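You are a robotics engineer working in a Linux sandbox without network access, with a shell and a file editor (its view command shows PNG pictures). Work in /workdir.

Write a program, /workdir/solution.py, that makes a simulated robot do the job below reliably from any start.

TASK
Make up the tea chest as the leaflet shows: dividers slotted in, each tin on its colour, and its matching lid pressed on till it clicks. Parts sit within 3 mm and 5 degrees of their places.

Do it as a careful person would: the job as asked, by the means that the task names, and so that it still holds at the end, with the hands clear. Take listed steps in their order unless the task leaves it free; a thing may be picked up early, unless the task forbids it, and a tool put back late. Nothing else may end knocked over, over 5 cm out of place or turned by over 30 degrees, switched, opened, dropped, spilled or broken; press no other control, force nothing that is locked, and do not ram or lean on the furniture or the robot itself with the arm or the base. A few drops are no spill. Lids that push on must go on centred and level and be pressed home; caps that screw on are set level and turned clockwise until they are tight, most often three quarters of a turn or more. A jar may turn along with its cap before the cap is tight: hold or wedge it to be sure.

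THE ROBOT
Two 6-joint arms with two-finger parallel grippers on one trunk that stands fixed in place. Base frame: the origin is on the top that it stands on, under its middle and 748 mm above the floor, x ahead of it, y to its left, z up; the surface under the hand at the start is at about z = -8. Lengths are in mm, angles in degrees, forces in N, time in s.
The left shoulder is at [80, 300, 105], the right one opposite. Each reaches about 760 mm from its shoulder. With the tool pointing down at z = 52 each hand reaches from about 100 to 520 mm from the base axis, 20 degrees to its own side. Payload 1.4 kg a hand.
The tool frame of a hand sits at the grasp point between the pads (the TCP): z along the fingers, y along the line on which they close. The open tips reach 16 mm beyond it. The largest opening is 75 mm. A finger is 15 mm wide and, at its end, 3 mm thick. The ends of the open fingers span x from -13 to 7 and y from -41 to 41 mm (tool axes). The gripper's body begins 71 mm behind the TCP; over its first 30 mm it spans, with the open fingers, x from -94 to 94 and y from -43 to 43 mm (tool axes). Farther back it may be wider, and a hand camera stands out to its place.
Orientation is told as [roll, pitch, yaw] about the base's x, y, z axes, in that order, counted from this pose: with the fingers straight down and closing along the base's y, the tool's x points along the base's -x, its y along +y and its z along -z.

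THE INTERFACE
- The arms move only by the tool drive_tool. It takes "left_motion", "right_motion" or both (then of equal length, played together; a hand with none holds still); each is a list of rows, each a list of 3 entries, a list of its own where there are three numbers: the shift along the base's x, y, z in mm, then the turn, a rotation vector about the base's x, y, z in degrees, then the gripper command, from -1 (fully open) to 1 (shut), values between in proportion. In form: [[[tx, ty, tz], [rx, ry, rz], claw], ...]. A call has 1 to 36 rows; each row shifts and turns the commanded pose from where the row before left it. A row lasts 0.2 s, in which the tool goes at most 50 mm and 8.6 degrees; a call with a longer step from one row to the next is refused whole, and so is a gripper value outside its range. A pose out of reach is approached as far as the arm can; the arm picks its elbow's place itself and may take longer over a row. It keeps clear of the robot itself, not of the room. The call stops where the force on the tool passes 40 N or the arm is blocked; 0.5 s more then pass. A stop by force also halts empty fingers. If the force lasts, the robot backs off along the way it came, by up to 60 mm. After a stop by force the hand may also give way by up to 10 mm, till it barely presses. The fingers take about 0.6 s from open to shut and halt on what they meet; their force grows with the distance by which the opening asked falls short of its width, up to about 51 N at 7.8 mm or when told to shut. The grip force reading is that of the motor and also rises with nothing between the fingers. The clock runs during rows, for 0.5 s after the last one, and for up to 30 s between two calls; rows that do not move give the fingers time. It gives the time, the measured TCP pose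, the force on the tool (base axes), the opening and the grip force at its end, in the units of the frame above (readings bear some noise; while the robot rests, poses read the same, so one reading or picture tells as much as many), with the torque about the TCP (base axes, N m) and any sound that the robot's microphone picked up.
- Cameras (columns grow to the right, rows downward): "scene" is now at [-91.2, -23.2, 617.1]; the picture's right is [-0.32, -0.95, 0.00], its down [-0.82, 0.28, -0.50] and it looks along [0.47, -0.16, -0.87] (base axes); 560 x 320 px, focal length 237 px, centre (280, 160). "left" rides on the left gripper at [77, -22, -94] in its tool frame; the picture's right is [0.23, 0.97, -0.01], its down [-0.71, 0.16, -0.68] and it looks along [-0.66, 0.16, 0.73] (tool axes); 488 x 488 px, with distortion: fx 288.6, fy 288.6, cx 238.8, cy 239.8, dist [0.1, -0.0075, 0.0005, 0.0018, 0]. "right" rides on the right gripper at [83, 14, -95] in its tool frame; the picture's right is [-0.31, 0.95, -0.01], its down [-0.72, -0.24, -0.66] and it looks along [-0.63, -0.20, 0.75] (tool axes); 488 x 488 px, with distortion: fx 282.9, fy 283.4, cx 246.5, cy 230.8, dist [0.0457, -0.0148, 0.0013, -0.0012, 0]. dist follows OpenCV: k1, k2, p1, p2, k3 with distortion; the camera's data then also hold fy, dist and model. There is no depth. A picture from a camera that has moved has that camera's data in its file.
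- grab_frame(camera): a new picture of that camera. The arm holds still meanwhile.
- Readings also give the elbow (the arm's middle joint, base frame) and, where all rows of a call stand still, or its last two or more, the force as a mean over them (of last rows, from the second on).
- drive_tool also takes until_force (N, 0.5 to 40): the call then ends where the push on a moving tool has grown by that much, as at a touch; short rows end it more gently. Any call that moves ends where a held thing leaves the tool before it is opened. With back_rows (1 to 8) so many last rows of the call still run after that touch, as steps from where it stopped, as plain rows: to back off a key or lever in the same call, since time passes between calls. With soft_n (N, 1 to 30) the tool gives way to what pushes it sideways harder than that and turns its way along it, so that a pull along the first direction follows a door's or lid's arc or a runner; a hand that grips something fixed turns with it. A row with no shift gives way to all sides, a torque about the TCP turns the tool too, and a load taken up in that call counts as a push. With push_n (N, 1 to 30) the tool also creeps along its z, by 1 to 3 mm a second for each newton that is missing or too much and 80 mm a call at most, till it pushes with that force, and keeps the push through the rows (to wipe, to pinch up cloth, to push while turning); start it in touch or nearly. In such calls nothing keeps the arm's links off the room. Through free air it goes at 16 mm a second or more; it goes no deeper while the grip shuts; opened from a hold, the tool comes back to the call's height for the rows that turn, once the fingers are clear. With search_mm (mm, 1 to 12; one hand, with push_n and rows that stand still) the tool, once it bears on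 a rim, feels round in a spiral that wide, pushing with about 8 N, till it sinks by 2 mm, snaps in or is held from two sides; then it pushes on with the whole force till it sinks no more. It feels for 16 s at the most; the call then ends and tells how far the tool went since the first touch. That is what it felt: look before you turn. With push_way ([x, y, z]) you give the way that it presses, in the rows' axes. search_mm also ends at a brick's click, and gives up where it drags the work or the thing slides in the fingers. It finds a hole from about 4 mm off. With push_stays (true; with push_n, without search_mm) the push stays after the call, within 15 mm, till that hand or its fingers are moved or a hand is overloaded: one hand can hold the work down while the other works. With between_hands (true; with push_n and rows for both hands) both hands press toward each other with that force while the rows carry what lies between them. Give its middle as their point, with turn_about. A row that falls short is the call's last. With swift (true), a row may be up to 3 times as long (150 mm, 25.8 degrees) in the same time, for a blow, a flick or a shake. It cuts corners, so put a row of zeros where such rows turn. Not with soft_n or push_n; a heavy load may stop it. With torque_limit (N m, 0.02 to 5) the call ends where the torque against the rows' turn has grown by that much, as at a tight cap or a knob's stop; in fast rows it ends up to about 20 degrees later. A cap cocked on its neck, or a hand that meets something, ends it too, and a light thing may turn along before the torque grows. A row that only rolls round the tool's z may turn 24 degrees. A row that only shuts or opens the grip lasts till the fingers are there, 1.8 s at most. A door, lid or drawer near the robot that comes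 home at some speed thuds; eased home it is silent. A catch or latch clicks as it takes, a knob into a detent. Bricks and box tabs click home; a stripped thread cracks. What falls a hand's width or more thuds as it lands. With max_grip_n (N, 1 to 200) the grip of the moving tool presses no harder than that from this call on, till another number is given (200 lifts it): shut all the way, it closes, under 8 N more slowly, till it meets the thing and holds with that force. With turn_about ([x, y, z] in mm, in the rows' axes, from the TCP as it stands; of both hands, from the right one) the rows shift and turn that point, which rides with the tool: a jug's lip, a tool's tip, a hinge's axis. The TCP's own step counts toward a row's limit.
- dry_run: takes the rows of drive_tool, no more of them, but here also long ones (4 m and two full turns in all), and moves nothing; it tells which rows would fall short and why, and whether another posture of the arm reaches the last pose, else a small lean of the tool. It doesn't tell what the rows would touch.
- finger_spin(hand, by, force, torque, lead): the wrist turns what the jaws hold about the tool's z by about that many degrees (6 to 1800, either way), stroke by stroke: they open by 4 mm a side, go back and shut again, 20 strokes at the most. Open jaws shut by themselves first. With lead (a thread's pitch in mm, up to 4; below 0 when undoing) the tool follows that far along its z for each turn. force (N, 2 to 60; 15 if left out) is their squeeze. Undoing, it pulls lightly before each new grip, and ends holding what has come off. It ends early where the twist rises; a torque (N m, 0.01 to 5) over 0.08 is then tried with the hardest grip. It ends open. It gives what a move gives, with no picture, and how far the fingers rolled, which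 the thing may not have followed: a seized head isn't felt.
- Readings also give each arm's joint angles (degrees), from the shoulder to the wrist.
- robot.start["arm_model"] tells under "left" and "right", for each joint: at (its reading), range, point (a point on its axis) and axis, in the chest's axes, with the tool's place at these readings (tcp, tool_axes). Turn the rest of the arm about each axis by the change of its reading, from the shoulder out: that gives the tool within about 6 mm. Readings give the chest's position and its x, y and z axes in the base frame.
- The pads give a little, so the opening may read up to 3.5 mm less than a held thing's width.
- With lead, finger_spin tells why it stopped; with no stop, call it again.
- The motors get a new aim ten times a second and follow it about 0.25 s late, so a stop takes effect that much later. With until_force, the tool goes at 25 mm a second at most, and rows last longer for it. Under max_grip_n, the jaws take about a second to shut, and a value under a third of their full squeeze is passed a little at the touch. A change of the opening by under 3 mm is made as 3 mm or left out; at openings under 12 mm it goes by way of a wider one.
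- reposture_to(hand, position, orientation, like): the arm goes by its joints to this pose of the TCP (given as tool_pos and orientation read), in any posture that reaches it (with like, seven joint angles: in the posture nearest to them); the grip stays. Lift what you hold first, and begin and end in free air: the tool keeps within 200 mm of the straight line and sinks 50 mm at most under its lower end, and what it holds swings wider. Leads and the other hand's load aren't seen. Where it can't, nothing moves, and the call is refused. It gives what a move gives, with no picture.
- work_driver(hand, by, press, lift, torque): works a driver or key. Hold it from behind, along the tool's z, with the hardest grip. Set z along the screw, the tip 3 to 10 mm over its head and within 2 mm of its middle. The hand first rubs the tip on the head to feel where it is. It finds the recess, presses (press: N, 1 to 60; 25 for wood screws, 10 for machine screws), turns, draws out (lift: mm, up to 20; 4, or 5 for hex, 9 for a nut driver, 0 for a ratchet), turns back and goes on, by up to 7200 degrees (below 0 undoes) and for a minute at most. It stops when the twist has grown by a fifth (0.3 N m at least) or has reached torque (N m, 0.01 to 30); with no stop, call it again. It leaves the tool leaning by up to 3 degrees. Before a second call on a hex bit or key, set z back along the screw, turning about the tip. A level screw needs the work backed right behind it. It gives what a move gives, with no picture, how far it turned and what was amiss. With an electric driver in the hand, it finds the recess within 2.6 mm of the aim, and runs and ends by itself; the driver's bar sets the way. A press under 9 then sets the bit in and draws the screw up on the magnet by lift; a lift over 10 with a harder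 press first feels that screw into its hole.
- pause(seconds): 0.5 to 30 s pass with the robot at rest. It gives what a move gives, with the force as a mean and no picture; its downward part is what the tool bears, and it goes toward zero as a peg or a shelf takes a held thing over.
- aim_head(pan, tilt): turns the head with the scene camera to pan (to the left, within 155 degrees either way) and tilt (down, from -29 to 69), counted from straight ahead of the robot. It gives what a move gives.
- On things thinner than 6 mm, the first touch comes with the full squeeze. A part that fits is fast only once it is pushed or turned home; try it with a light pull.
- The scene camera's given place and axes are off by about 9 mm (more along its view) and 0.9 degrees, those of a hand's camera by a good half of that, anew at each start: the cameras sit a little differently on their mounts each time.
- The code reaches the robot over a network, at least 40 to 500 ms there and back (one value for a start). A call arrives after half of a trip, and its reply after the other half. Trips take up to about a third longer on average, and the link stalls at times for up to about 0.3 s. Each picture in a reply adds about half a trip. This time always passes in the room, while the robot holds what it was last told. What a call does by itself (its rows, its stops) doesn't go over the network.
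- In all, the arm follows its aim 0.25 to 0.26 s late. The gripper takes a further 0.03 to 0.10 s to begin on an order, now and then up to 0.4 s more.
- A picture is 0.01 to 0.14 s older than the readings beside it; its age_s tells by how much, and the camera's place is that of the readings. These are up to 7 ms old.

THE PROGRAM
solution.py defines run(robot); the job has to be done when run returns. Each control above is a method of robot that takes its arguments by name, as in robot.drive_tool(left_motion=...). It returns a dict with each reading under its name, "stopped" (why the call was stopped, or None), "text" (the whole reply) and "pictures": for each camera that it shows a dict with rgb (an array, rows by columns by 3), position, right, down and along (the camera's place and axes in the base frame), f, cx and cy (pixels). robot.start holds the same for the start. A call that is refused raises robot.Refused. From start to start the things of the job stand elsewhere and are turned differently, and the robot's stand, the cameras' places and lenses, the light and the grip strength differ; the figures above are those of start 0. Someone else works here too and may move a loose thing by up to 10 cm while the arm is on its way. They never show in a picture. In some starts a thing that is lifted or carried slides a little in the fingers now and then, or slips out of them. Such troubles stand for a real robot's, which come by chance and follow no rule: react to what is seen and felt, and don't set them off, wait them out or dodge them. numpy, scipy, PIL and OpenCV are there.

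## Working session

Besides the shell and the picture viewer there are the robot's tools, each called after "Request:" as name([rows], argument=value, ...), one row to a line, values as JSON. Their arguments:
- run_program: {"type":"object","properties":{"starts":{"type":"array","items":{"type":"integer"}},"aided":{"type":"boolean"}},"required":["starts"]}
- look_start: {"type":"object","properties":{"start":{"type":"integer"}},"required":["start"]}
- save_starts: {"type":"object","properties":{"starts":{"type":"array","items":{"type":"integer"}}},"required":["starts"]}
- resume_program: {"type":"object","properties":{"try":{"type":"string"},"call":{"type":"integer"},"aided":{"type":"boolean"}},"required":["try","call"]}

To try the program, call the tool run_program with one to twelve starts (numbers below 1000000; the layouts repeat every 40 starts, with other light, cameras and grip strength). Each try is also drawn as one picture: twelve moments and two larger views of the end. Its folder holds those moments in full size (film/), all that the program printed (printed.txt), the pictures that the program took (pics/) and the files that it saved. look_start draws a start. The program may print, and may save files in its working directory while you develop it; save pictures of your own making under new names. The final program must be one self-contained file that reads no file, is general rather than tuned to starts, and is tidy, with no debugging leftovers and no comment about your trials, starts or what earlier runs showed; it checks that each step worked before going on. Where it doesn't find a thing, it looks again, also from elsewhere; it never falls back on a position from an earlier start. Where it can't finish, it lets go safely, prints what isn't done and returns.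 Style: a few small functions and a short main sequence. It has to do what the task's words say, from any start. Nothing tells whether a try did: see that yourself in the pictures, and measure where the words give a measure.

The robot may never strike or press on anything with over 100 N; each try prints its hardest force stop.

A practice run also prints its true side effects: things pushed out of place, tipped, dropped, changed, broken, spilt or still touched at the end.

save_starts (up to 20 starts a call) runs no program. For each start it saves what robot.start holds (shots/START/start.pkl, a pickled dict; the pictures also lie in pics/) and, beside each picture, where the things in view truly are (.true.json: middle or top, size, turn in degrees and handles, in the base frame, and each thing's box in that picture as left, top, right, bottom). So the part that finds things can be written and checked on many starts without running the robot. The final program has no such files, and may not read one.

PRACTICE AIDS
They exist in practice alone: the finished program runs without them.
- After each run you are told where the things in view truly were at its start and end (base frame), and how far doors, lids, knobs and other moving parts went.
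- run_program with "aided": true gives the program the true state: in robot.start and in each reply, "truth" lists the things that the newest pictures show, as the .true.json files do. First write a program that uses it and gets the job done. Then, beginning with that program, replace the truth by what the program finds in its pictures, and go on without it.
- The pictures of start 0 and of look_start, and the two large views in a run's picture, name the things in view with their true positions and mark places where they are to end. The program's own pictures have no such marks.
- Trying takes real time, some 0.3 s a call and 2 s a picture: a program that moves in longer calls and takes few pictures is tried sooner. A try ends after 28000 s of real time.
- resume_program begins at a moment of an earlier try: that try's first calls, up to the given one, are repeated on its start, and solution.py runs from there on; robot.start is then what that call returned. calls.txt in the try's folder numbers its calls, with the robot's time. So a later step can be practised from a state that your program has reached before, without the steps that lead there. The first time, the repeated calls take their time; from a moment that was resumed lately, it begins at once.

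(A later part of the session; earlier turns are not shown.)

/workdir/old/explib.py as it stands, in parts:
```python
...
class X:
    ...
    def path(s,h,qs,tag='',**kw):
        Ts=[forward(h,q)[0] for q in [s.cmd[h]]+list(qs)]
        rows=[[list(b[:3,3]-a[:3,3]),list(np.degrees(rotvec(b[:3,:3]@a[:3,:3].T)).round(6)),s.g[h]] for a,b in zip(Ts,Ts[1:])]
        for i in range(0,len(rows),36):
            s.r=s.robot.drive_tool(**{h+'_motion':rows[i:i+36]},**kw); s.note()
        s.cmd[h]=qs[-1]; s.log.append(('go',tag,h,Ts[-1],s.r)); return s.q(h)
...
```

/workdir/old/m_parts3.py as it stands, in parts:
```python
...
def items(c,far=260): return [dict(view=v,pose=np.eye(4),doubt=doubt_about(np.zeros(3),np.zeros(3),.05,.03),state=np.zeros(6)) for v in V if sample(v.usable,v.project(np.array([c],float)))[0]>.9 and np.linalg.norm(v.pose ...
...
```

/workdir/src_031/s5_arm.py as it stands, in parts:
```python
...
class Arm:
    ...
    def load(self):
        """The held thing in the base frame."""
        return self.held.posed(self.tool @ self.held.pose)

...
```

Request:
run_program(starts=[161,164,167,168,174,200,243,286,331,379,422,517])

```text
start 161: the program ran to its end; ended at 1809 s after 941 calls; force stops 0; side effects: none; picture: runs/032_start161/film.png
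truly, at the start (base frame, mm): long divider middle [252.0, 116.0, 29.0], turned 89.0 degrees; short divider middle [185.0, 262.0, 29.0], turned -62.0 degrees; short divider middle [189.0, 127.0, 29.0], turned 92.0 degrees; short divider middle [193.0, -9.0, 29.0], turned 92.0 degrees; black tea tin middle [304.0, 327.0, 38.0], turned 104.0 degrees; red tea tin middle [109.0, 487.0, 28.0], turned 167.0 degrees; orange tea tin middle [247.0, 306.0, 38.0], turned -26.0 degrees; green tea tin middle [376.0, 371.0, 38.0], turned 137.0 degrees; black tin lid middle [344.0, -98.0, 16.0], turned 71.0 degrees; yellow tin lid middle [419.0, -122.0, 16.0], turned 163.0 degrees; blue tin lid middle [173.0, -284.0, 6.0], turned -79.0 degrees; red tin lid middle [271.0, -78.0, 16.0], turned 173.0 degrees; orange tin lid middle [258.0, -275.0, 6.0], turned -3.0 degrees; green tin lid middle [145.0, -139.0, 14.0], turned 53.0 degrees; white tin lid middle [401.0, -305.0, 6.0], turned 27.0 degrees; purple tin lid middle [424.0, -192.0, 16.0], turned -73.0 degrees
truly, at the end (base frame, mm): long divider middle [348.0, 132.0, 35.0], turned 92.0 degrees; short divider middle [347.0, 188.0, 35.0], turned 2.0 degrees; short divider middle [349.0, 132.0, 35.0], turned -178.0 degrees; short divider middle [350.0, 75.0, 35.0], turned -178.0 degrees; black tea tin middle [374.0, 217.0, 44.0], turned 50.0 degrees; yellow tea tin middle [376.0, 161.0, 44.0], turned 34.0 degrees; blue tea tin middle [378.0, 104.0, 44.0], turned 34.0 degrees; red tea tin middle [379.0, 49.0, 44.0], turned 79.0 degrees; orange tea tin middle [319.0, 215.0, 44.0], turned -75.0 degrees; green tea tin middle [319.0, 158.0, 44.0], turned 77.0 degrees; white tea tin middle [322.0, 102.0, 44.0], turned -19.0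 degrees; purple tea tin middle [324.0, 47.0, 44.0], turned -122.0 degrees; black tin lid middle [374.0, 217.0, 70.0], turned 87.0 degrees; yellow tin lid middle [376.0, 161.0, 70.0], turned 150.0 degrees; blue tin lid middle [378.0, 104.0, 70.0], turned -28.0 degrees; red tin lid middle [379.0, 49.0, 70.0], turned -167.0 degrees
The chest is made up.

start 164: the program ran to its end; ended at 2049 s after 1183 calls; force stops 0; side effects: none; picture: runs/032_start164/film.png
truly, at the start (base frame, mm): long divider middle [312.0, 45.0, 26.0], turned 83.0 degrees; short divider middle [281.0, 186.0, 26.0], turned 83.0 degrees; short divider middle [265.0, 50.0, 26.0], turned 83.0 degrees; short divider middle [268.0, -70.0, 26.0], turned 88.0 degrees; black tea tin middle [298.0, 389.0, 35.0], turned 152.0 degrees; yellow tea tin middle [274.0, 297.0, 35.0], turned 97.0 degrees; blue tea tin middle [448.0, 216.0, 35.0], turned 24.0 degrees; red tea tin middle [180.0, 151.0, 17.0], turned -91.0 degrees; orange tea tin middle [366.0, 265.0, 35.0], turned 15.0 degrees; green tea tin middle [533.0, 365.0, 35.0], turned 107.0 degrees; white tea tin middle [505.0, 247.0, 35.0], turned 1.0 degrees; purple tea tin middle [460.0, 436.0, 25.0], turned -115.0 degrees; black tin lid middle [327.0, -289.0, 13.0], turned 164.0 degrees; yellow tin lid middle [245.0, -176.0, 13.0], turned 155.0 degrees; red tin lid middle [424.0, -174.0, 13.0], turned 63.0 degrees; orange tin lid middle [397.0, -302.0, 13.0], turned -19.0 degrees
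truly, at the end (base frame, mm): long divider middle [425.0, 32.0, 32.0], turned 83.0 degrees; short divider middle [432.0, 88.0, 32.0], turned 173.0 degrees; short divider middle [425.0, 32.0, 32.0], turned 174.0 degrees; short divider middle [418.0, -24.0, 32.0], turned -7.0 degrees; black tea tin middle [464.0, 113.0, 41.0], turned 92.0 degrees; yellow tea tin middle [457.0, 56.0, 41.0], turned 57.0 degrees; blue tea tin middle [451.0, 1.0, 41.0], turned -18.0 degrees; red tea tin middle [444.0, -56.0, 41.0], turned 117.0 degrees; orange tea tin middle [407.0, 119.0, 41.0], turned 171.0 degrees; green tea tin middle [400.0, 63.0, 41.0], turned 47.0 degrees; white tea tin middle [394.0, 7.0, 41.0], turned -53.0 degrees; purple tea tin middle [387.0, -48.0, 41.0], turned -174.0 degrees; black tin lid middle [464.0, 113.0, 67.0], turned -68.0 degrees; yellow tin lid middle [457.0, 56.0, 67.0], turned -172.0 degrees; blue tin lid middle [451.0, 1.0, 67.0], turned 111.0 degrees; red tin lid middle [444.0, -56.0, 67.0], turned 81.0 degrees
The chest is made up.

start 167: the program ran to its end; ended at 1574 s after 965 calls; force stops 0; side effects: none; picture: runs/032_start167/film.png
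truly, at the start (base frame, mm): long divider middle [317.0, 239.0, 25.0], turned 75.0 degrees; short divider middle [307.0, 382.0, 25.0], turned 75.0 degrees; short divider middle [272.0, 251.0, 25.0], turned 75.0 degrees; short divider middle [237.0, 119.0, 25.0], turned 75.0 degrees; black tea tin middle [399.0, 457.0, 35.0], turned -5.0 degrees; yellow tea tin middle [588.0, 520.0, 35.0], turned -21.0 degrees; blue tea tin middle [283.0, 455.0, 35.0], turned -107.0 degrees; red tea tin middle [289.0, 589.0, 24.0], turned -135.0 degrees; orange tea tin middle [538.0, 365.0, 35.0], turned 52.0 degrees; green tea tin middle [453.0, 630.0, 16.0], turned -18.0 degrees; white tea tin middle [544.0, 419.0, 35.0], turned -180.0 degrees; purple tea tin middle [529.0, 556.0, 35.0], turned 156.0 degrees; black tin lid middle [399.0, -202.0, 2.0], turned -111.0 degrees; yellow tin lid middle [351.0, -25.0, 12.0], turned -164.0 degrees; blue tin lid middle [279.0, -6.0, 12.0], turned 36.0 degrees; red tin lid middle [291.0, -115.0, 12.0], turned -162.0 degrees
truly, at the end (base frame, mm): long divider middle [426.0, 210.0, 31.0], turned -105.0 degrees; short divider middle [441.0, 264.0, 31.0], turned -15.0 degrees; short divider middle [427.0, 209.0, 31.0], turned -15.0 degrees; short divider middle [412.0, 155.0, 31.0], turned 166.0 degrees; black tea tin middle [475.0, 284.0, 40.0], turned 0.0 degrees; yellow tea tin middle [461.0, 229.0, 40.0], turned -17.0 degrees; blue tea tin middle [447.0, 174.0, 40.0], turned 164.0 degrees; red tea tin middle [432.0, 120.0, 40.0], turned -169.0 degrees; orange tea tin middle [422.0, 299.0, 40.0], turned 73.0 degrees; green tea tin middle [407.0, 244.0, 40.0], turned -106.0 degrees; white tea tin middle [393.0, 189.0, 40.0], turned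 87.0 degrees; purple tea tin middle [378.0, 135.0, 40.0], turned 62.0 degrees; black tin lid middle [475.0, 284.0, 66.0], turned -17.0 degrees; yellow tin lid middle [461.0, 229.0, 66.0], turned -118.0 degrees; blue tin lid middle [447.0, 174.0, 66.0], turned 72.0 degrees; red tin lid middle [432.0, 120.0, 66.0], turned -142.0 degrees
The chest is made up.

start 168: the program ran to its end; ended at 2514 s after 1325 calls; force stops 0; side effects: none; picture: runs/032_start168/film.png
truly, at the start (base frame, mm): long divider middle [263.0, 28.0, 28.0], turned 94.0 degrees; short divider middle [207.0, 161.0, 28.0], turned 94.0 degrees; short divider middle [216.0, 25.0, 28.0], turned 94.0 degrees; short divider middle [226.0, -112.0, 28.0], turned 94.0 degrees; black tea tin middle [313.0, 233.0, 37.0], turned -166.0 degrees; yellow tea tin middle [457.0, 445.0, 27.0], turned -88.0 degrees; blue tea tin middle [214.0, 276.0, 37.0], turned 106.0 degrees; red tea tin middle [403.0, 223.0, 37.0], turned 55.0 degrees; orange tea tin middle [287.0, 301.0, 37.0], turned -33.0 degrees; green tea tin middle [135.0, 216.0, 32.0], turned 104.0 degrees; white tea tin middle [409.0, 381.0, 37.0], turned -87.0 degrees; black tin lid middle [467.0, -316.0, 15.0], turned 136.0 degrees; yellow tin lid middle [350.0, -267.0, 15.0], turned -152.0 degrees; blue tin lid middle [401.0, -123.0, 15.0], turned 155.0 degrees; red tin lid middle [469.0, -160.0, 15.0], turned -107.0 degrees; orange tin lid middle [289.0, -155.0, 15.0], turned -40.0 degrees
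truly, at the end (base frame, mm): long divider middle [378.0, 37.0, 33.0], turned 94.0 degrees; short divider middle [374.0, 93.0, 33.0], turned -176.0 degrees; short divider middle [377.0, 37.0, 33.0], turned -176.0 degrees; short divider middle [381.0, -20.0, 33.0], turned 4.0 degrees; black tea tin middle [399.0, 124.0, 43.0], turned 175.0 degrees; yellow tea tin middle [404.0, 68.0, 43.0], turned -139.0 degrees; blue tea tin middle [408.0, 10.0, 43.0], turned 39.0 degrees; red tea tin middle [411.0, -46.0, 43.0], turned 30.0 degrees; orange tea tin middle [343.0, 121.0, 43.0], turned -73.0 degrees; green tea tin middle [348.0, 63.0, 43.0], turned -30.0 degrees; white tea tin middle [352.0, 6.0, 43.0], turned -136.0 degrees; purple tea tin middle [355.0, -51.0, 43.0], turned -42.0 degrees; black tin lid middle [399.0, 124.0, 69.0], turned 170.0 degrees; yellow tin lid middle [404.0, 68.0, 69.0], turned -122.0 degrees; blue tin lid middle [408.0, 10.0, 69.0], turned 179.0 degrees; red tin lid middle [411.0, -46.0, 69.0], turned -89.0 degrees
The chest is made up.

start 174: the program ran to its end; ended at 1989 s after 1082 calls; force stops 0; side effects: none; picture: runs/032_start174/film.png
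truly, at the start (base frame, mm): long divider middle [295.0, 152.0, 25.0], turned 90.0 degrees; short divider middle [270.0, 323.0, 25.0], turned 81.0 degrees; short divider middle [247.0, 183.0, 25.0], turned 81.0 degrees; short divider middle [222.0, 26.0, 25.0], turned 81.0 degrees; black tea tin middle [282.0, 511.0, 35.0], turned 107.0 degrees; yellow tea tin middle [440.0, 428.0, 35.0], turned -62.0 degrees; blue tea tin middle [379.0, 397.0, 35.0], turned 32.0 degrees; red tea tin middle [280.0, 428.0, 35.0], turned 120.0 degrees; orange tea tin middle [526.0, 386.0, 35.0], turned 72.0 degrees; green tea tin middle [565.0, 477.0, 35.0], turned -119.0 degrees; white tea tin middle [490.0, 502.0, 35.0], turned -73.0 degrees; purple tea tin middle [407.0, 537.0, 35.0], turned 46.0 degrees; black tin lid middle [224.0, -255.0, 1.0], turned -94.0 degrees; yellow tin lid middle [450.0, -115.0, 12.0], turned -85.0 degrees; blue tin lid middle [148.0, -204.0, 7.0], turned -128.0 degrees; red tin lid middle [257.0, -173.0, 12.0], turned 157.0 degrees
truly, at the end (base frame, mm): long divider middle [412.0, 156.0, 31.0], turned 81.0 degrees; short divider middle [421.0, 214.0, 31.0], turned -9.0 degrees; short divider middle [412.0, 156.0, 31.0], turned 171.0 degrees; short divider middle [402.0, 98.0, 31.0], turned 171.0 degrees; black tea tin middle [456.0, 238.0, 41.0], turned 118.0 degrees; yellow tea tin middle [446.0, 180.0, 41.0], turned -136.0 degrees; blue tea tin middle [437.0, 122.0, 41.0], turned -43.0 degrees; red tea tin middle [428.0, 64.0, 41.0], turned 46.0 degrees; orange tea tin middle [399.0, 248.0, 41.0], turned 23.0 degrees; green tea tin middle [388.0, 189.0, 41.0], turned 161.0 degrees; white tea tin middle [378.0, 130.0, 41.0], turned -158.0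 degrees; purple tea tin middle [369.0, 74.0, 41.0], turned -46.0 degrees; black tin lid middle [456.0, 238.0, 68.0], turned -27.0 degrees; yellow tin lid middle [446.0, 180.0, 68.0], turned -55.0 degrees; blue tin lid middle [437.0, 122.0, 68.0], turned -68.0 degrees; red tin lid middle [428.0, 64.0, 68.0], turned -161.0 degrees
The chest is made up.

start 200: the program ran to its end; ended at 1470 s after 902 calls; force stops 0; side effects: none; picture: runs/032_start200/film.png
truly, at the start (base frame, mm): long divider middle [318.0, -227.0, 21.0], turned -78.0 degrees; short divider middle [242.0, -102.0, 21.0], turned 102.0 degrees; short divider middle [272.0, -237.0, 21.0], turned 102.0 degrees; short divider middle [315.0, -358.0, 21.0], turned 98.0 degrees; black tea tin middle [215.0, -146.0, 31.0], turned 32.0 degrees; yellow tea tin middle [331.0, 185.0, 20.0], turned -87.0 degrees; blue tea tin middle [386.0, 37.0, 31.0], turned 64.0 degrees; red tea tin middle [265.0, 162.0, 20.0], turned 69.0 degrees; orange tea tin middle [429.0, 152.0, 31.0], turned -81.0 degrees; green tea tin middle [147.0, 148.0, 20.0], turned 34.0 degrees; white tea tin middle [171.0, 45.0, 31.0], turned 106.0 degrees; purple tea tin middle [295.0, -48.0, 31.0], turned 41.0 degrees; black tin lid middle [510.0, -653.0, -2.0], turned 66.0 degrees; yellow tin lid middle [283.0, -501.0, 8.0], turned -65.0 degrees; blue tin lid middle [422.0, -682.0, -2.0], turned -124.0 degrees; red tin lid middle [466.0, -401.0, 8.0], turned -88.0 degrees
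truly, at the end (base frame, mm): long divider middle [431.0, -202.0, 27.0], turned -78.0 degrees; short divider middle [419.0, -147.0, 27.0], turned 12.0 degrees; short divider middle [431.0, -202.0, 27.0], turned 12.0 degrees; short divider middle [443.0, -258.0, 27.0], turned -168.0 degrees; black tea tin middle [440.0, -114.0, 37.0], turned 20.0 degrees; yellow tea tin middle [454.0, -169.0, 37.0], turned -156.0 degrees; blue tea tin middle [464.0, -224.0, 37.0], turned -12.0 degrees; red tea tin middle [477.0, -280.0, 37.0], turned 56.0 degrees; orange tea tin middle [386.0, -125.0, 37.0], turned -151.0 degrees; green tea tin middle [398.0, -181.0, 37.0], turned 17.0 degrees; white tea tin middle [408.0, -236.0, 37.0], turned 6.0 degrees; purple tea tin middle [421.0, -292.0, 37.0], turned 47.0 degrees; black tin lid middle [440.0, -114.0, 63.0], turned 139.0 degrees; yellow tin lid middle [454.0, -169.0, 63.0], turned 12.0 degrees; blue tin lid middle [464.0, -224.0, 63.0], turned -66.0 degrees; red tin lid middle [477.0, -280.0, 63.0], turned -76.0 degrees
The chest is made up.

start 243: the program ran to its end; ended at 1781 s after 1074 calls; force stops 0; side effects: none; picture: runs/032_start243/film.png
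truly, at the start (base frame, mm): long divider middle [268.0, -74.0, 29.0], turned 92.0 degrees; short divider middle [242.0, 83.0, 29.0], turned 81.0 degrees; short divider middle [220.0, -55.0, 29.0], turned 81.0 degrees; short divider middle [199.0, -193.0, 29.0], turned 81.0 degrees; black tea tin middle [456.0, 94.0, 38.0], turned -48.0 degrees; yellow tea tin middle [291.0, 305.0, 38.0], turned -134.0 degrees; blue tea tin middle [180.0, -46.0, 38.0], turned 34.0 degrees; red tea tin middle [356.0, 233.0, 38.0], turned -162.0 degrees; orange tea tin middle [474.0, 218.0, 38.0], turned 135.0 degrees; green tea tin middle [352.0, 103.0, 38.0], turned -42.0 degrees; white tea tin middle [309.0, 141.0, 38.0], turned 108.0 degrees; purple tea tin middle [224.0, 194.0, 38.0], turned 57.0 degrees; black tin lid middle [169.0, -531.0, 5.0], turned -36.0 degrees; yellow tin lid middle [414.0, -354.0, 16.0], turned 152.0 degrees; red tin lid middle [408.0, -242.0, 16.0], turned -118.0 degrees; orange tin lid middle [282.0, -545.0, 5.0], turned -143.0 degrees
truly, at the end (base frame, mm): long divider middle [382.0, -81.0, 35.0], turned 81.0 degrees; short divider middle [391.0, -23.0, 35.0], turned -9.0 degrees; short divider middle [382.0, -80.0, 35.0], turned -9.0 degrees; short divider middle [373.0, -138.0, 35.0], turned -9.0 degrees; black tea tin middle [424.0, 0.0, 44.0], turned 127.0 degrees; yellow tea tin middle [415.0, -56.0, 44.0], turned -167.0 degrees; blue tea tin middle [407.0, -113.0, 44.0], turned -1.0 degrees; red tea tin middle [397.0, -170.0, 44.0], turned 87.0 degrees; orange tea tin middle [367.0, 10.0, 44.0], turned 76.0 degrees; green tea tin middle [359.0, -47.0, 44.0], turned -69.0 degrees; white tea tin middle [350.0, -105.0, 44.0], turned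 85.0 degrees; purple tea tin middle [340.0, -161.0, 44.0], turned -30.0 degrees; black tin lid middle [424.0, 0.0, 71.0], turned 71.0 degrees; yellow tin lid middle [415.0, -56.0, 71.0], turned -160.0 degrees; blue tin lid middle [407.0, -113.0, 71.0], turned -86.0 degrees; red tin lid middle [397.0, -170.0, 71.0], turned -43.0 degrees
The chest is made up.

start 286: the program ran to its end; ended at 1945 s after 1106 calls; force stops 0; side effects: none; picture: runs/032_start286/film.png
truly, at the start (base frame, mm): long divider middle [275.0, 52.0, 23.0], turned 94.0 degrees; short divider middle [216.0, 186.0, 23.0], turned 94.0 degrees; short divider middle [227.0, 48.0, 23.0], turned 94.0 degrees; short divider middle [254.0, -88.0, 23.0], turned 94.0 degrees; black tea tin middle [458.0, 386.0, 32.0], turned -83.0 degrees; yellow tea tin middle [293.0, 323.0, 32.0], turned 173.0 degrees; blue tea tin middle [285.0, 231.0, 32.0], turned 153.0 degrees; orange tea tin middle [444.0, 264.0, 32.0], turned 41.0 degrees; white tea tin middle [354.0, 298.0, 32.0], turned -12.0 degrees; black tin lid middle [331.0, -377.0, -1.0], turned -175.0 degrees; yellow tin lid middle [466.0, -286.0, 10.0], turned 42.0 degrees; blue tin lid middle [339.0, -263.0, 10.0], turned -141.0 degrees; red tin lid middle [299.0, -178.0, 10.0], turned 158.0 degrees; orange tin lid middle [482.0, -372.0, -1.0], turned -123.0 degrees; green tin lid middle [192.0, -80.0, 10.0], turned -163.0 degrees; white tin lid middle [492.0, -113.0, 10.0], turned -72.0 degrees
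truly, at the end (base frame, mm): long divider middle [389.0, 61.0, 28.0], turned 95.0 degrees; short divider middle [385.0, 118.0, 28.0], turned -175.0 degrees; short divider middle [390.0, 61.0, 28.0], turned -175.0 degrees; short divider middle [394.0, 4.0, 28.0], turned 5.0 degrees; black tea tin middle [411.0, 149.0, 38.0], turned -133.0 degrees; yellow tea tin middle [416.0, 92.0, 38.0], turned 134.0 degrees; blue tea tin middle [420.0, 35.0, 38.0], turned 132.0 degrees; orange tea tin middle [354.0, 145.0, 38.0], turned 6.0 degrees; green tea tin middle [359.0, 88.0, 38.0], turned -56.0 degrees; white tea tin middle [364.0, 31.0, 38.0], turned -54.0 degrees; purple tea tin middle [369.0, -27.0, 38.0], turned -168.0 degrees; black tin lid middle [411.0, 149.0, 64.0], turned -52.0 degrees; yellow tin lid middle [416.0, 92.0, 64.0], turned 82.0 degrees; blue tin lid middle [420.0, 35.0, 64.0], turned -108.0 degrees; red tin lid middle [425.0, -22.0, 64.0], turned 169.0 degrees; orange tin lid middle [354.0, 145.0, 64.0], turned 9.0 degrees
The chest is made up.

start 331: the program ran to its end; ended at 1868 s after 1176 calls; force stops 0; side effects: none; picture: runs/032_start331/film.png
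truly, at the start (base frame, mm): long divider middle [278.0, 59.0, 22.0], turned 81.0 degrees; short divider middle [252.0, 207.0, 22.0], turned 81.0 degrees; short divider middle [230.0, 67.0, 22.0], turned 81.0 degrees; short divider middle [208.0, -73.0, 22.0], turned 81.0 degrees; black tea tin middle [278.0, 396.0, 31.0], turned 155.0 degrees; blue tea tin middle [257.0, 304.0, 31.0], turned 26.0 degrees; red tea tin middle [364.0, 213.0, 31.0], turned -135.0 degrees; orange tea tin middle [329.0, 339.0, 31.0], turned -89.0 degrees; green tea tin middle [385.0, 394.0, 31.0], turned 4.0 degrees; white tea tin middle [477.0, 254.0, 31.0], turned -63.0 degrees; purple tea tin middle [519.0, 332.0, 31.0], turned -174.0 degrees; black tin lid middle [198.0, -377.0, -2.0], turned 125.0 degrees; yellow tin lid middle [289.0, -265.0, 9.0], turned -167.0 degrees; blue tin lid middle [180.0, -270.0, 9.0], turned 154.0 degrees; red tin lid middle [451.0, -256.0, 9.0], turned -140.0 degrees; orange tin lid middle [324.0, -111.0, 9.0], turned 7.0 degrees
truly, at the end (base frame, mm): long divider middle [394.0, 41.0, 28.0], turned 81.0 degrees; short divider middle [404.0, 100.0, 28.0], turned 171.0 degrees; short divider middle [395.0, 41.0, 28.0], turned 171.0 degrees; short divider middle [386.0, -17.0, 28.0], turned -9.0 degrees; black tea tin middle [438.0, 123.0, 37.0], turned 93.0 degrees; yellow tea tin middle [427.0, 66.0, 37.0], turned -134.0 degrees; blue tea tin middle [420.0, 8.0, 37.0], turned -44.0 degrees; red tea tin middle [410.0, -50.0, 37.0], turned -156.0 degrees; orange tea tin middle [379.0, 134.0, 37.0], turned -146.0 degrees; green tea tin middle [371.0, 76.0, 37.0], turned -72.0 degrees; white tea tin middle [362.0, 17.0, 37.0], turned -123.0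 degrees; purple tea tin middle [353.0, -41.0, 37.0], turned 123.0 degrees; black tin lid middle [438.0, 123.0, 64.0], turned -165.0 degrees; yellow tin lid middle [427.0, 66.0, 64.0], turned -115.0 degrees; blue tin lid middle [420.0, 8.0, 64.0], turned 110.0 degrees; red tin lid middle [410.0, -50.0, 64.0], turned -120.0 degrees
The chest is made up.

start 379: the program ran to its end; ended at 1689 s after 956 calls; force stops 0; side effects: none; picture: runs/032_start379/film.png
truly, at the start (base frame, mm): long divider middle [354.0, 195.0, 26.0], turned 59.0 degrees; short divider middle [387.0, 345.0, 26.0], turned 59.0 degrees; short divider middle [311.0, 221.0, 26.0], turned 59.0 degrees; short divider middle [236.0, 97.0, 26.0], turned 59.0 degrees; black tea tin middle [496.0, 539.0, 36.0], turned -121.0 degrees; yellow tea tin middle [673.0, 431.0, 36.0], turned -29.0 degrees; blue tea tin middle [403.0, 427.0, 36.0], turned 112.0 degrees; red tea tin middle [737.0, 406.0, 36.0], turned 107.0 degrees; orange tea tin middle [505.0, 313.0, 36.0], turned -93.0 degrees; green tea tin middle [577.0, 253.0, 36.0], turned -168.0 degrees; white tea tin middle [623.0, 341.0, 36.0], turned -95.0 degrees; purple tea tin middle [687.0, 330.0, 36.0], turned -125.0 degrees; black tin lid middle [277.0, 3.0, 12.0], turned -46.0 degrees; yellow tin lid middle [142.0, -125.0, 12.0], turned -30.0 degrees; blue tin lid middle [268.0, -267.0, 1.0], turned -19.0 degrees; red tin lid middle [335.0, -146.0, 12.0], turned -21.0 degrees
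truly, at the end (base frame, mm): long divider middle [457.0, 132.0, 32.0], turned -121.0 degrees; short divider middle [488.0, 183.0, 32.0], turned -31.0 degrees; short divider middle [457.0, 132.0, 32.0], turned -31.0 degrees; short divider middle [425.0, 81.0, 32.0], turned 149.0 degrees; black tea tin middle [529.0, 192.0, 42.0], turned -130.0 degrees; yellow tea tin middle [498.0, 142.0, 42.0], turned -45.0 degrees; blue tea tin middle [467.0, 91.0, 42.0], turned 111.0 degrees; red tea tin middle [436.0, 40.0, 42.0], turned 145.0 degrees; orange tea tin middle [479.0, 223.0, 42.0], turned -80.0 degrees; green tea tin middle [447.0, 172.0, 42.0], turned -145.0 degrees; white tea tin middle [415.0, 122.0, 42.0], turned -70.0 degrees; purple tea tin middle [384.0, 70.0, 42.0], turned 155.0 degrees; black tin lid middle [529.0, 192.0, 70.0], turned 2.0 degrees; yellow tin lid middle [498.0, 142.0, 70.0], turned 23.0 degrees; blue tin lid middle [467.0, 91.0, 70.0], turned 106.0 degrees; red tin lid middle [436.0, 40.0, 70.0], turned 9.0 degrees
The chest is made up.

start 422: the program ran to its end; ended at 2081 s after 1003 calls; force stops 0; side effects: none; picture: runs/032_start422/film.png
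truly, at the start (base frame, mm): long divider middle [298.0, -141.0, 21.0], turned 104.0 degrees; short divider middle [220.0, -21.0, 21.0], turned 104.0 degrees; short divider middle [253.0, -152.0, 21.0], turned 104.0 degrees; short divider middle [286.0, -284.0, 21.0], turned 104.0 degrees; black tea tin middle [186.0, -53.0, 30.0], turned 18.0 degrees; yellow tea tin middle [312.0, 283.0, 20.0], turned 115.0 degrees; blue tea tin middle [327.0, 215.0, 30.0], turned -127.0 degrees; red tea tin middle [122.0, 77.0, 24.0], turned 85.0 degrees; orange tea tin middle [398.0, 85.0, 30.0], turned 4.0 degrees; green tea tin middle [187.0, 98.0, 30.0], turned 53.0 degrees; white tea tin middle [234.0, 181.0, 30.0], turned 89.0 degrees; purple tea tin middle [309.0, 61.0, 30.0], turned -111.0 degrees; black tin lid middle [401.0, -403.0, 8.0], turned 45.0 degrees; yellow tin lid middle [530.0, -308.0, 8.0], turned 112.0 degrees; blue tin lid middle [361.0, -602.0, -2.0], turned -9.0 degrees; red tin lid middle [478.0, -332.0, 8.0], turned -53.0 degrees
truly, at the end (base frame, mm): long divider middle [407.0, -113.0, 27.0], turned 104.0 degrees; short divider middle [393.0, -59.0, 27.0], turned 14.0 degrees; short divider middle [407.0, -113.0, 27.0], turned 14.0 degrees; short divider middle [421.0, -167.0, 27.0], turned -166.0 degrees; black tea tin middle [415.0, -25.0, 36.0], turned 19.0 degrees; yellow tea tin middle [428.0, -79.0, 36.0], turned 118.0 degrees; blue tea tin middle [442.0, -133.0, 36.0], turned 172.0 degrees; red tea tin middle [456.0, -187.0, 36.0], turned -17.0 degrees; orange tea tin middle [360.0, -38.0, 36.0], turned 9.0 degrees; green tea tin middle [373.0, -91.0, 36.0], turned 43.0 degrees; white tea tin middle [387.0, -147.0, 36.0], turned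 78.0 degrees; purple tea tin middle [401.0, -202.0, 36.0], turned -113.0 degrees; black tin lid middle [415.0, -25.0, 62.0], turned 98.0 degrees; yellow tin lid middle [428.0, -79.0, 62.0], turned 149.0 degrees; blue tin lid middle [442.0, -133.0, 62.0], turned 75.0 degrees; red tin lid middle [456.0, -187.0, 62.0], turned -28.0 degrees
The chest is made up.

start 517: the program ran to its end; ended at 1751 s after 1009 calls; force stops 0; side effects: none; picture: runs/032_start517/film.png
truly, at the start (base frame, mm): long divider middle [305.0, -165.0, 27.0], turned 95.0 degrees; short divider middle [232.0, -28.0, 27.0], turned 94.0 degrees; short divider middle [258.0, -177.0, 27.0], turned 94.0 degrees; short divider middle [250.0, -309.0, 27.0], turned 94.0 degrees; black tea tin middle [221.0, 170.0, 37.0], turned -11.0 degrees; yellow tea tin middle [438.0, 38.0, 37.0], turned -47.0 degrees; blue tea tin middle [423.0, 176.0, 37.0], turned -136.0 degrees; red tea tin middle [258.0, 90.0, 37.0], turned 55.0 degrees; orange tea tin middle [319.0, 198.0, 37.0], turned 123.0 degrees; green tea tin middle [493.0, 113.0, 37.0], turned 162.0 degrees; white tea tin middle [200.0, 80.0, 37.0], turned -141.0 degrees; purple tea tin middle [503.0, 258.0, 26.0], turned 71.0 degrees; black tin lid middle [509.0, -557.0, 3.0], turned 136.0 degrees; yellow tin lid middle [294.0, -352.0, 14.0], turned -112.0 degrees; blue tin lid middle [455.0, -358.0, 14.0], turned -64.0 degrees; red tin lid middle [421.0, -406.0, 14.0], turned -123.0 degrees
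truly, at the end (base frame, mm): long divider middle [406.0, -158.0, 33.0], turned 93.0 degrees; short divider middle [403.0, -100.0, 33.0], turned 3.0 degrees; short divider middle [406.0, -158.0, 33.0], turned 3.0 degrees; short divider middle [409.0, -216.0, 33.0], turned -176.0 degrees; black tea tin middle [430.0, -68.0, 42.0], turned -31.0 degrees; yellow tea tin middle [435.0, -127.0, 42.0], turned -38.0 degrees; blue tea tin middle [438.0, -185.0, 42.0], turned 134.0 degrees; red tea tin middle [441.0, -243.0, 42.0], turned 34.0 degrees; orange tea tin middle [372.0, -71.0, 42.0], turned 121.0 degrees; green tea tin middle [375.0, -130.0, 42.0], turned 141.0 degrees; white tea tin middle [380.0, -188.0, 42.0], turned -139.0 degrees; purple tea tin middle [383.0, -248.0, 42.0], turned -40.0 degrees; black tin lid middle [430.0, -68.0, 69.0], turned -145.0 degrees; yellow tin lid middle [435.0, -127.0, 69.0], turned -79.0 degrees; blue tin lid middle [438.0, -185.0, 69.0], turned -52.0 degrees; red tin lid middle [441.0, -243.0, 69.0], turned -85.0 degrees
The chest is made up.
```

```bash
cd /workdir/runs; ls 032_start161 032_start161/film; ls 032_start161/pics | tail -8; head -5 032_start161/calls.txt | cut -c1-400; for s in 161 164 167 168 174 200 243 286 331 379 422 517; do echo $s $(grep -c -i "left the tool" 032_start$s/calls.txt) $(grep -c -i "click" 032_start$s/calls.txt) $(grep -c -i "thud" 032_start$s/calls.txt) "$(cat 032_start$s/printed.txt)"; done; python -c "
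from PIL import Image; import glob
print(Image.open('032_start161/film.png').size)
for f in sorted(glob.glob('032_start161/film/*')): print(f, Image.open(f).size)"
```

```text
032_start161:
calls.txt
film
film.png
pics
printed.txt
solution.py

032_start161/film:
00_0s.png
01_44s.png
02_111s.png
03_182s.png
04_283s.png
05_407s.png
06_632s.png
07_871s.png
08_1076s.png
09_1262s.png
10_1557s.png
11_1809s.png
985_right.json
985_right.png
988_right.json
988_right.png
996_left.json
996_left.png
999_left.json
999_left.png
1 3.6 s pause
2 4.4 s reposture_to
3 9.9 s drive_tool
4 11.1 s pause
5 11.9 s reposture_to
161 0 0 0 The chest is made up.
164 0 0 0 The chest is made up.
167 0 0 0 The chest is made up.
168 0 0 0 The chest is made up.
174 0 0 0 The chest is made up.
200 0 0 0 The chest is made up.
243 0 0 0 The chest is made up.
286 0 0 0 The chest is made up.
331 0 0 0 The chest is made up.
379 0 0 0 The chest is made up.
422 0 0 0 The chest is made up.
517 0 0 0 The chest is made up.
(1280, 1000)
032_start161/film/00_0s.png (640, 400)
032_start161/film/01_44s.png (640, 400)
032_start161/film/02_111s.png (640, 400)
032_start161/film/03_182s.png (640, 400)
032_start161/film/04_283s.png (640, 400)
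032_start161/film/05_407s.png (640, 400)
032_start161/film/06_632s.png (640, 400)
032_start161/film/07_871s.png (640, 400)
032_start161/film/08_1076s.png (640, 400)
032_start161/film/09_1262s.png (640, 400)
032_start161/film/10_1557s.png (640, 400)
032_start161/film/11_1809s.png (640, 400)
```

View /workdir/runs/032_start168/film.png

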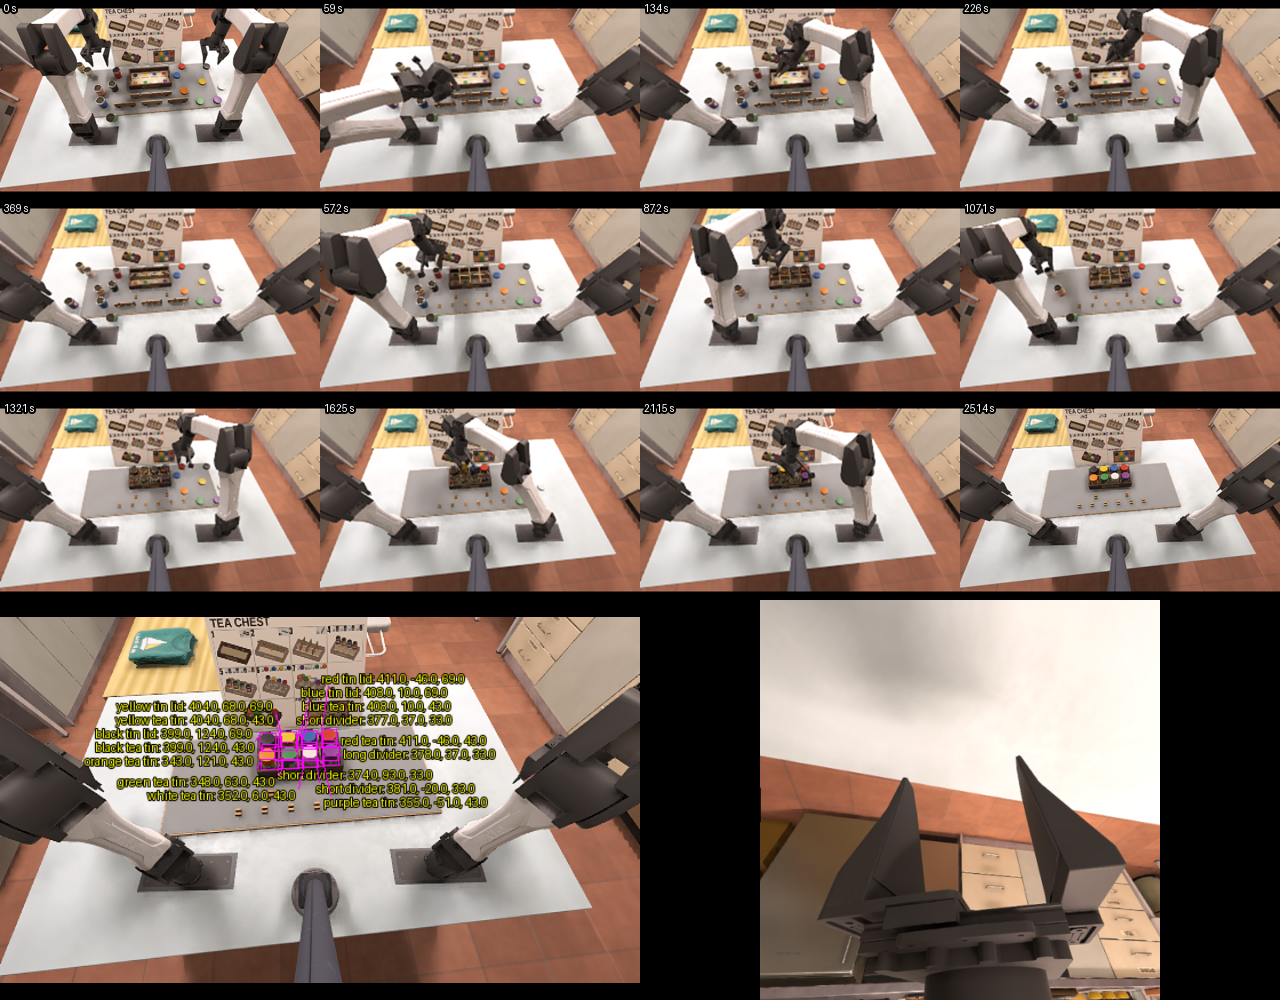

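```bash
cd /workdir/runs; export OMP_NUM_THREADS=1; cut -d' ' -f4- 032_start168/calls.txt | sort | uniq -c | sort -rn | head; cat > /tmp/m.py <<'E'
import numpy as np, cv2, glob, json, os
E={
161:dict(L=(348,132,92),S=[(347,188),(349,132),(350,75)],T=[(374,217),(376,161),(378,104),(379,49),(319,215),(319,158),(322,102),(324,47)]),
164:dict(L=(425,32,83),S=[(432,88),(425,32),(418,-24)],T=[(464,113),(457,56),(451,1),(444,-56),(407,119),(400,63),(394,7),(387,-48)]),
167:dict(L=(426,210,75),S=[(441,264),(427,209),(412,155)],T=[(475,284),(461,229),(447,174),(432,120),(422,299),(407,244),(393,189),(378,135)]),
168:dict(L=(378,37,94),S=[(374,93),(377,37),(381,-20)],T=[(399,124),(404,68),(408,10),(411,-46),(343,121),(348,63),(352,6),(355,-51)]),
174:dict(L=(412,156,81),S=[(421,214),(412,156),(402,98)],T=[(456,238),(446,180),(437,122),(428,64),(399,248),(388,189),(378,130),(369,74)]),
200:dict(L=(431,-202,102),S=[(419,-147),(431,-202),(443,-258)],T=[(440,-114),(454,-169),(464,-224),(477,-280),(386,-125),(398,-181),(408,-236),(421,-292)]),
243:dict(L=(382,-81,81),S=[(391,-23),(382,-80),(373,-138)],T=[(424,0),(415,-56),(407,-113),(397,-170),(367,10),(359,-47),(350,-105),(340,-161)]),
286:dict(L=(389,61,95),S=[(385,118),(390,61),(394,4)],T=[(411,149),(416,92),(420,35),(425,-22),(354,145),(359,88),(364,31),(369,-27)]),
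331:dict(L=(394,41,81),S=[(404,100),(395,41),(386,-17)],T=[(438,123),(427,66),(420,8),(410,-50),(379,134),(371,76),(362,17),(353,-41)]),
379:dict(L=(457,132,59),S=[(488,183),(457,132),(425,81)],T=[(529,192),(498,142),(467,91),(436,40),(479,223),(447,172),(415,122),(384,70)]),
422:dict(L=(407,-113,104),S=[(393,-59),(407,-113),(421,-167)],T=[(415,-25),(428,-79),(442,-133),(456,-187),(360,-38),(373,-91),(387,-147),(401,-202)]),
517:dict(L=(406,-158,93),S=[(403,-100),(406,-158),(409,-216)],T=[(430,-68),(435,-127),(438,-185),(441,-243),(372,-71),(375,-130),(380,-188),(383,-248)]),
}
tiles=[]
for s,e in E.items():
    S=np.array(e['S'],float); c=(S.sum(0)+np.array(e['L'][:2]))/4
    u=S[0]-S[2]; p=np.linalg.norm(u)/2; u/=2*p; v=np.array([u[1],-u[0]])
    want=[c+u*p*(1.5-i)+v*p*k for k in(.5,-.5) for i in range(4)]
    d=np.linalg.norm(np.array(e['T'])-want,axis=1)
    print(s,round(p,1),d.round(1),'max',d.max().round(1))
    im=cv2.imread(sorted(glob.glob(f'032_start{s}/film/11_*'))[0])
    js=sorted(glob.glob(f'032_start{s}/pics/*_scene.json'),key=lambda f:int(os.path.basename(f).split('_')[0]))[-1]
    j=json.load(open(js))
    if s==161: print(j)
    P=np.array([*c,50.])-np.array(j['position'])
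    x=j['cx']+j['f']*P@j['right']/(P@j['along']); y=j['cy']+j['f']*P@j['down']/(P@j['along'])
    k=640/560; x*=k; y=y*k+(400-320*k)/2
    M=np.array([[2.6,0,200-2.6*x],[0,2.6,170-2.6*y]])
    t=cv2.warpAffine(im,M,(400,300),flags=cv2.INTER_CUBIC)
    cv2.putText(t,str(s),(5,290),0,.7,(0,0,255),2); tiles.append(t)
cv2.imwrite('/tmp/ends32.png',np.vstack([np.hstack(tiles[i:i+4]) for i in (0,4,8)]))
E
python /tmp/m.py
```

```text
   1043 drive_tool
    245 grab_frame
     16 reposture_to
     16 pause
      5 dry_run
161 56.5 [0.6 0.2 0.6 1.2 1.2 1.3 1.2 1.7] max 1.7
{'position': [-86.8, 13.2, 618.8], 'right': [0.1766, -0.9843, 0.0], 'down': [-0.8436, -0.1514, -0.5152], 'along': [0.5071, 0.091, -0.8571], 'f': 253.9, 'cx': 280.0, 'cy': 160.0, 'age_s': 0.044}
164 56.4 [0.7 0.7 1.6 1.6 0.7 0.7 0.7 0.7] max 1.6
167 56.4 [0.5 0.5 1.1 0.5 1.1 0.5 1.1 0.5] max 1.1
168 56.6 [1.7 1.2 0.6 0.2 1.6 0.6 1.2 1.3] max 1.7
174 58.8 [1.  0.6 1.  1.5 2.  0.9 1.8 0.6] max 2.0
200 56.8 [1.2 1.3 0.8 0.6 0.8 0.9 1.2 0.6] max 1.3
243 58.2 [1.3 0.4 1.1 1.3 0.4 1.3 1.3 1.3] max 1.3
286 57.2 [0.4 0.4 0.4 0.4 0.8 0.8 1.1 1.3] max 1.3
331 59.2 [1.6 1.5 0.7 1.1 0.5 1.4 1.1 1.4] max 1.6
379 59.9 [0.9 0.2 0.6 1.  1.3 1.2 0.6 1.2] max 1.3
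422 55.8 [2.  1.  1.  1.  1.4 2.  0.  1. ] max 2.0
517 58.1 [1.6 1.6 1.6 1.6 1.6 0.7 1.6 2.1] max 2.1
```

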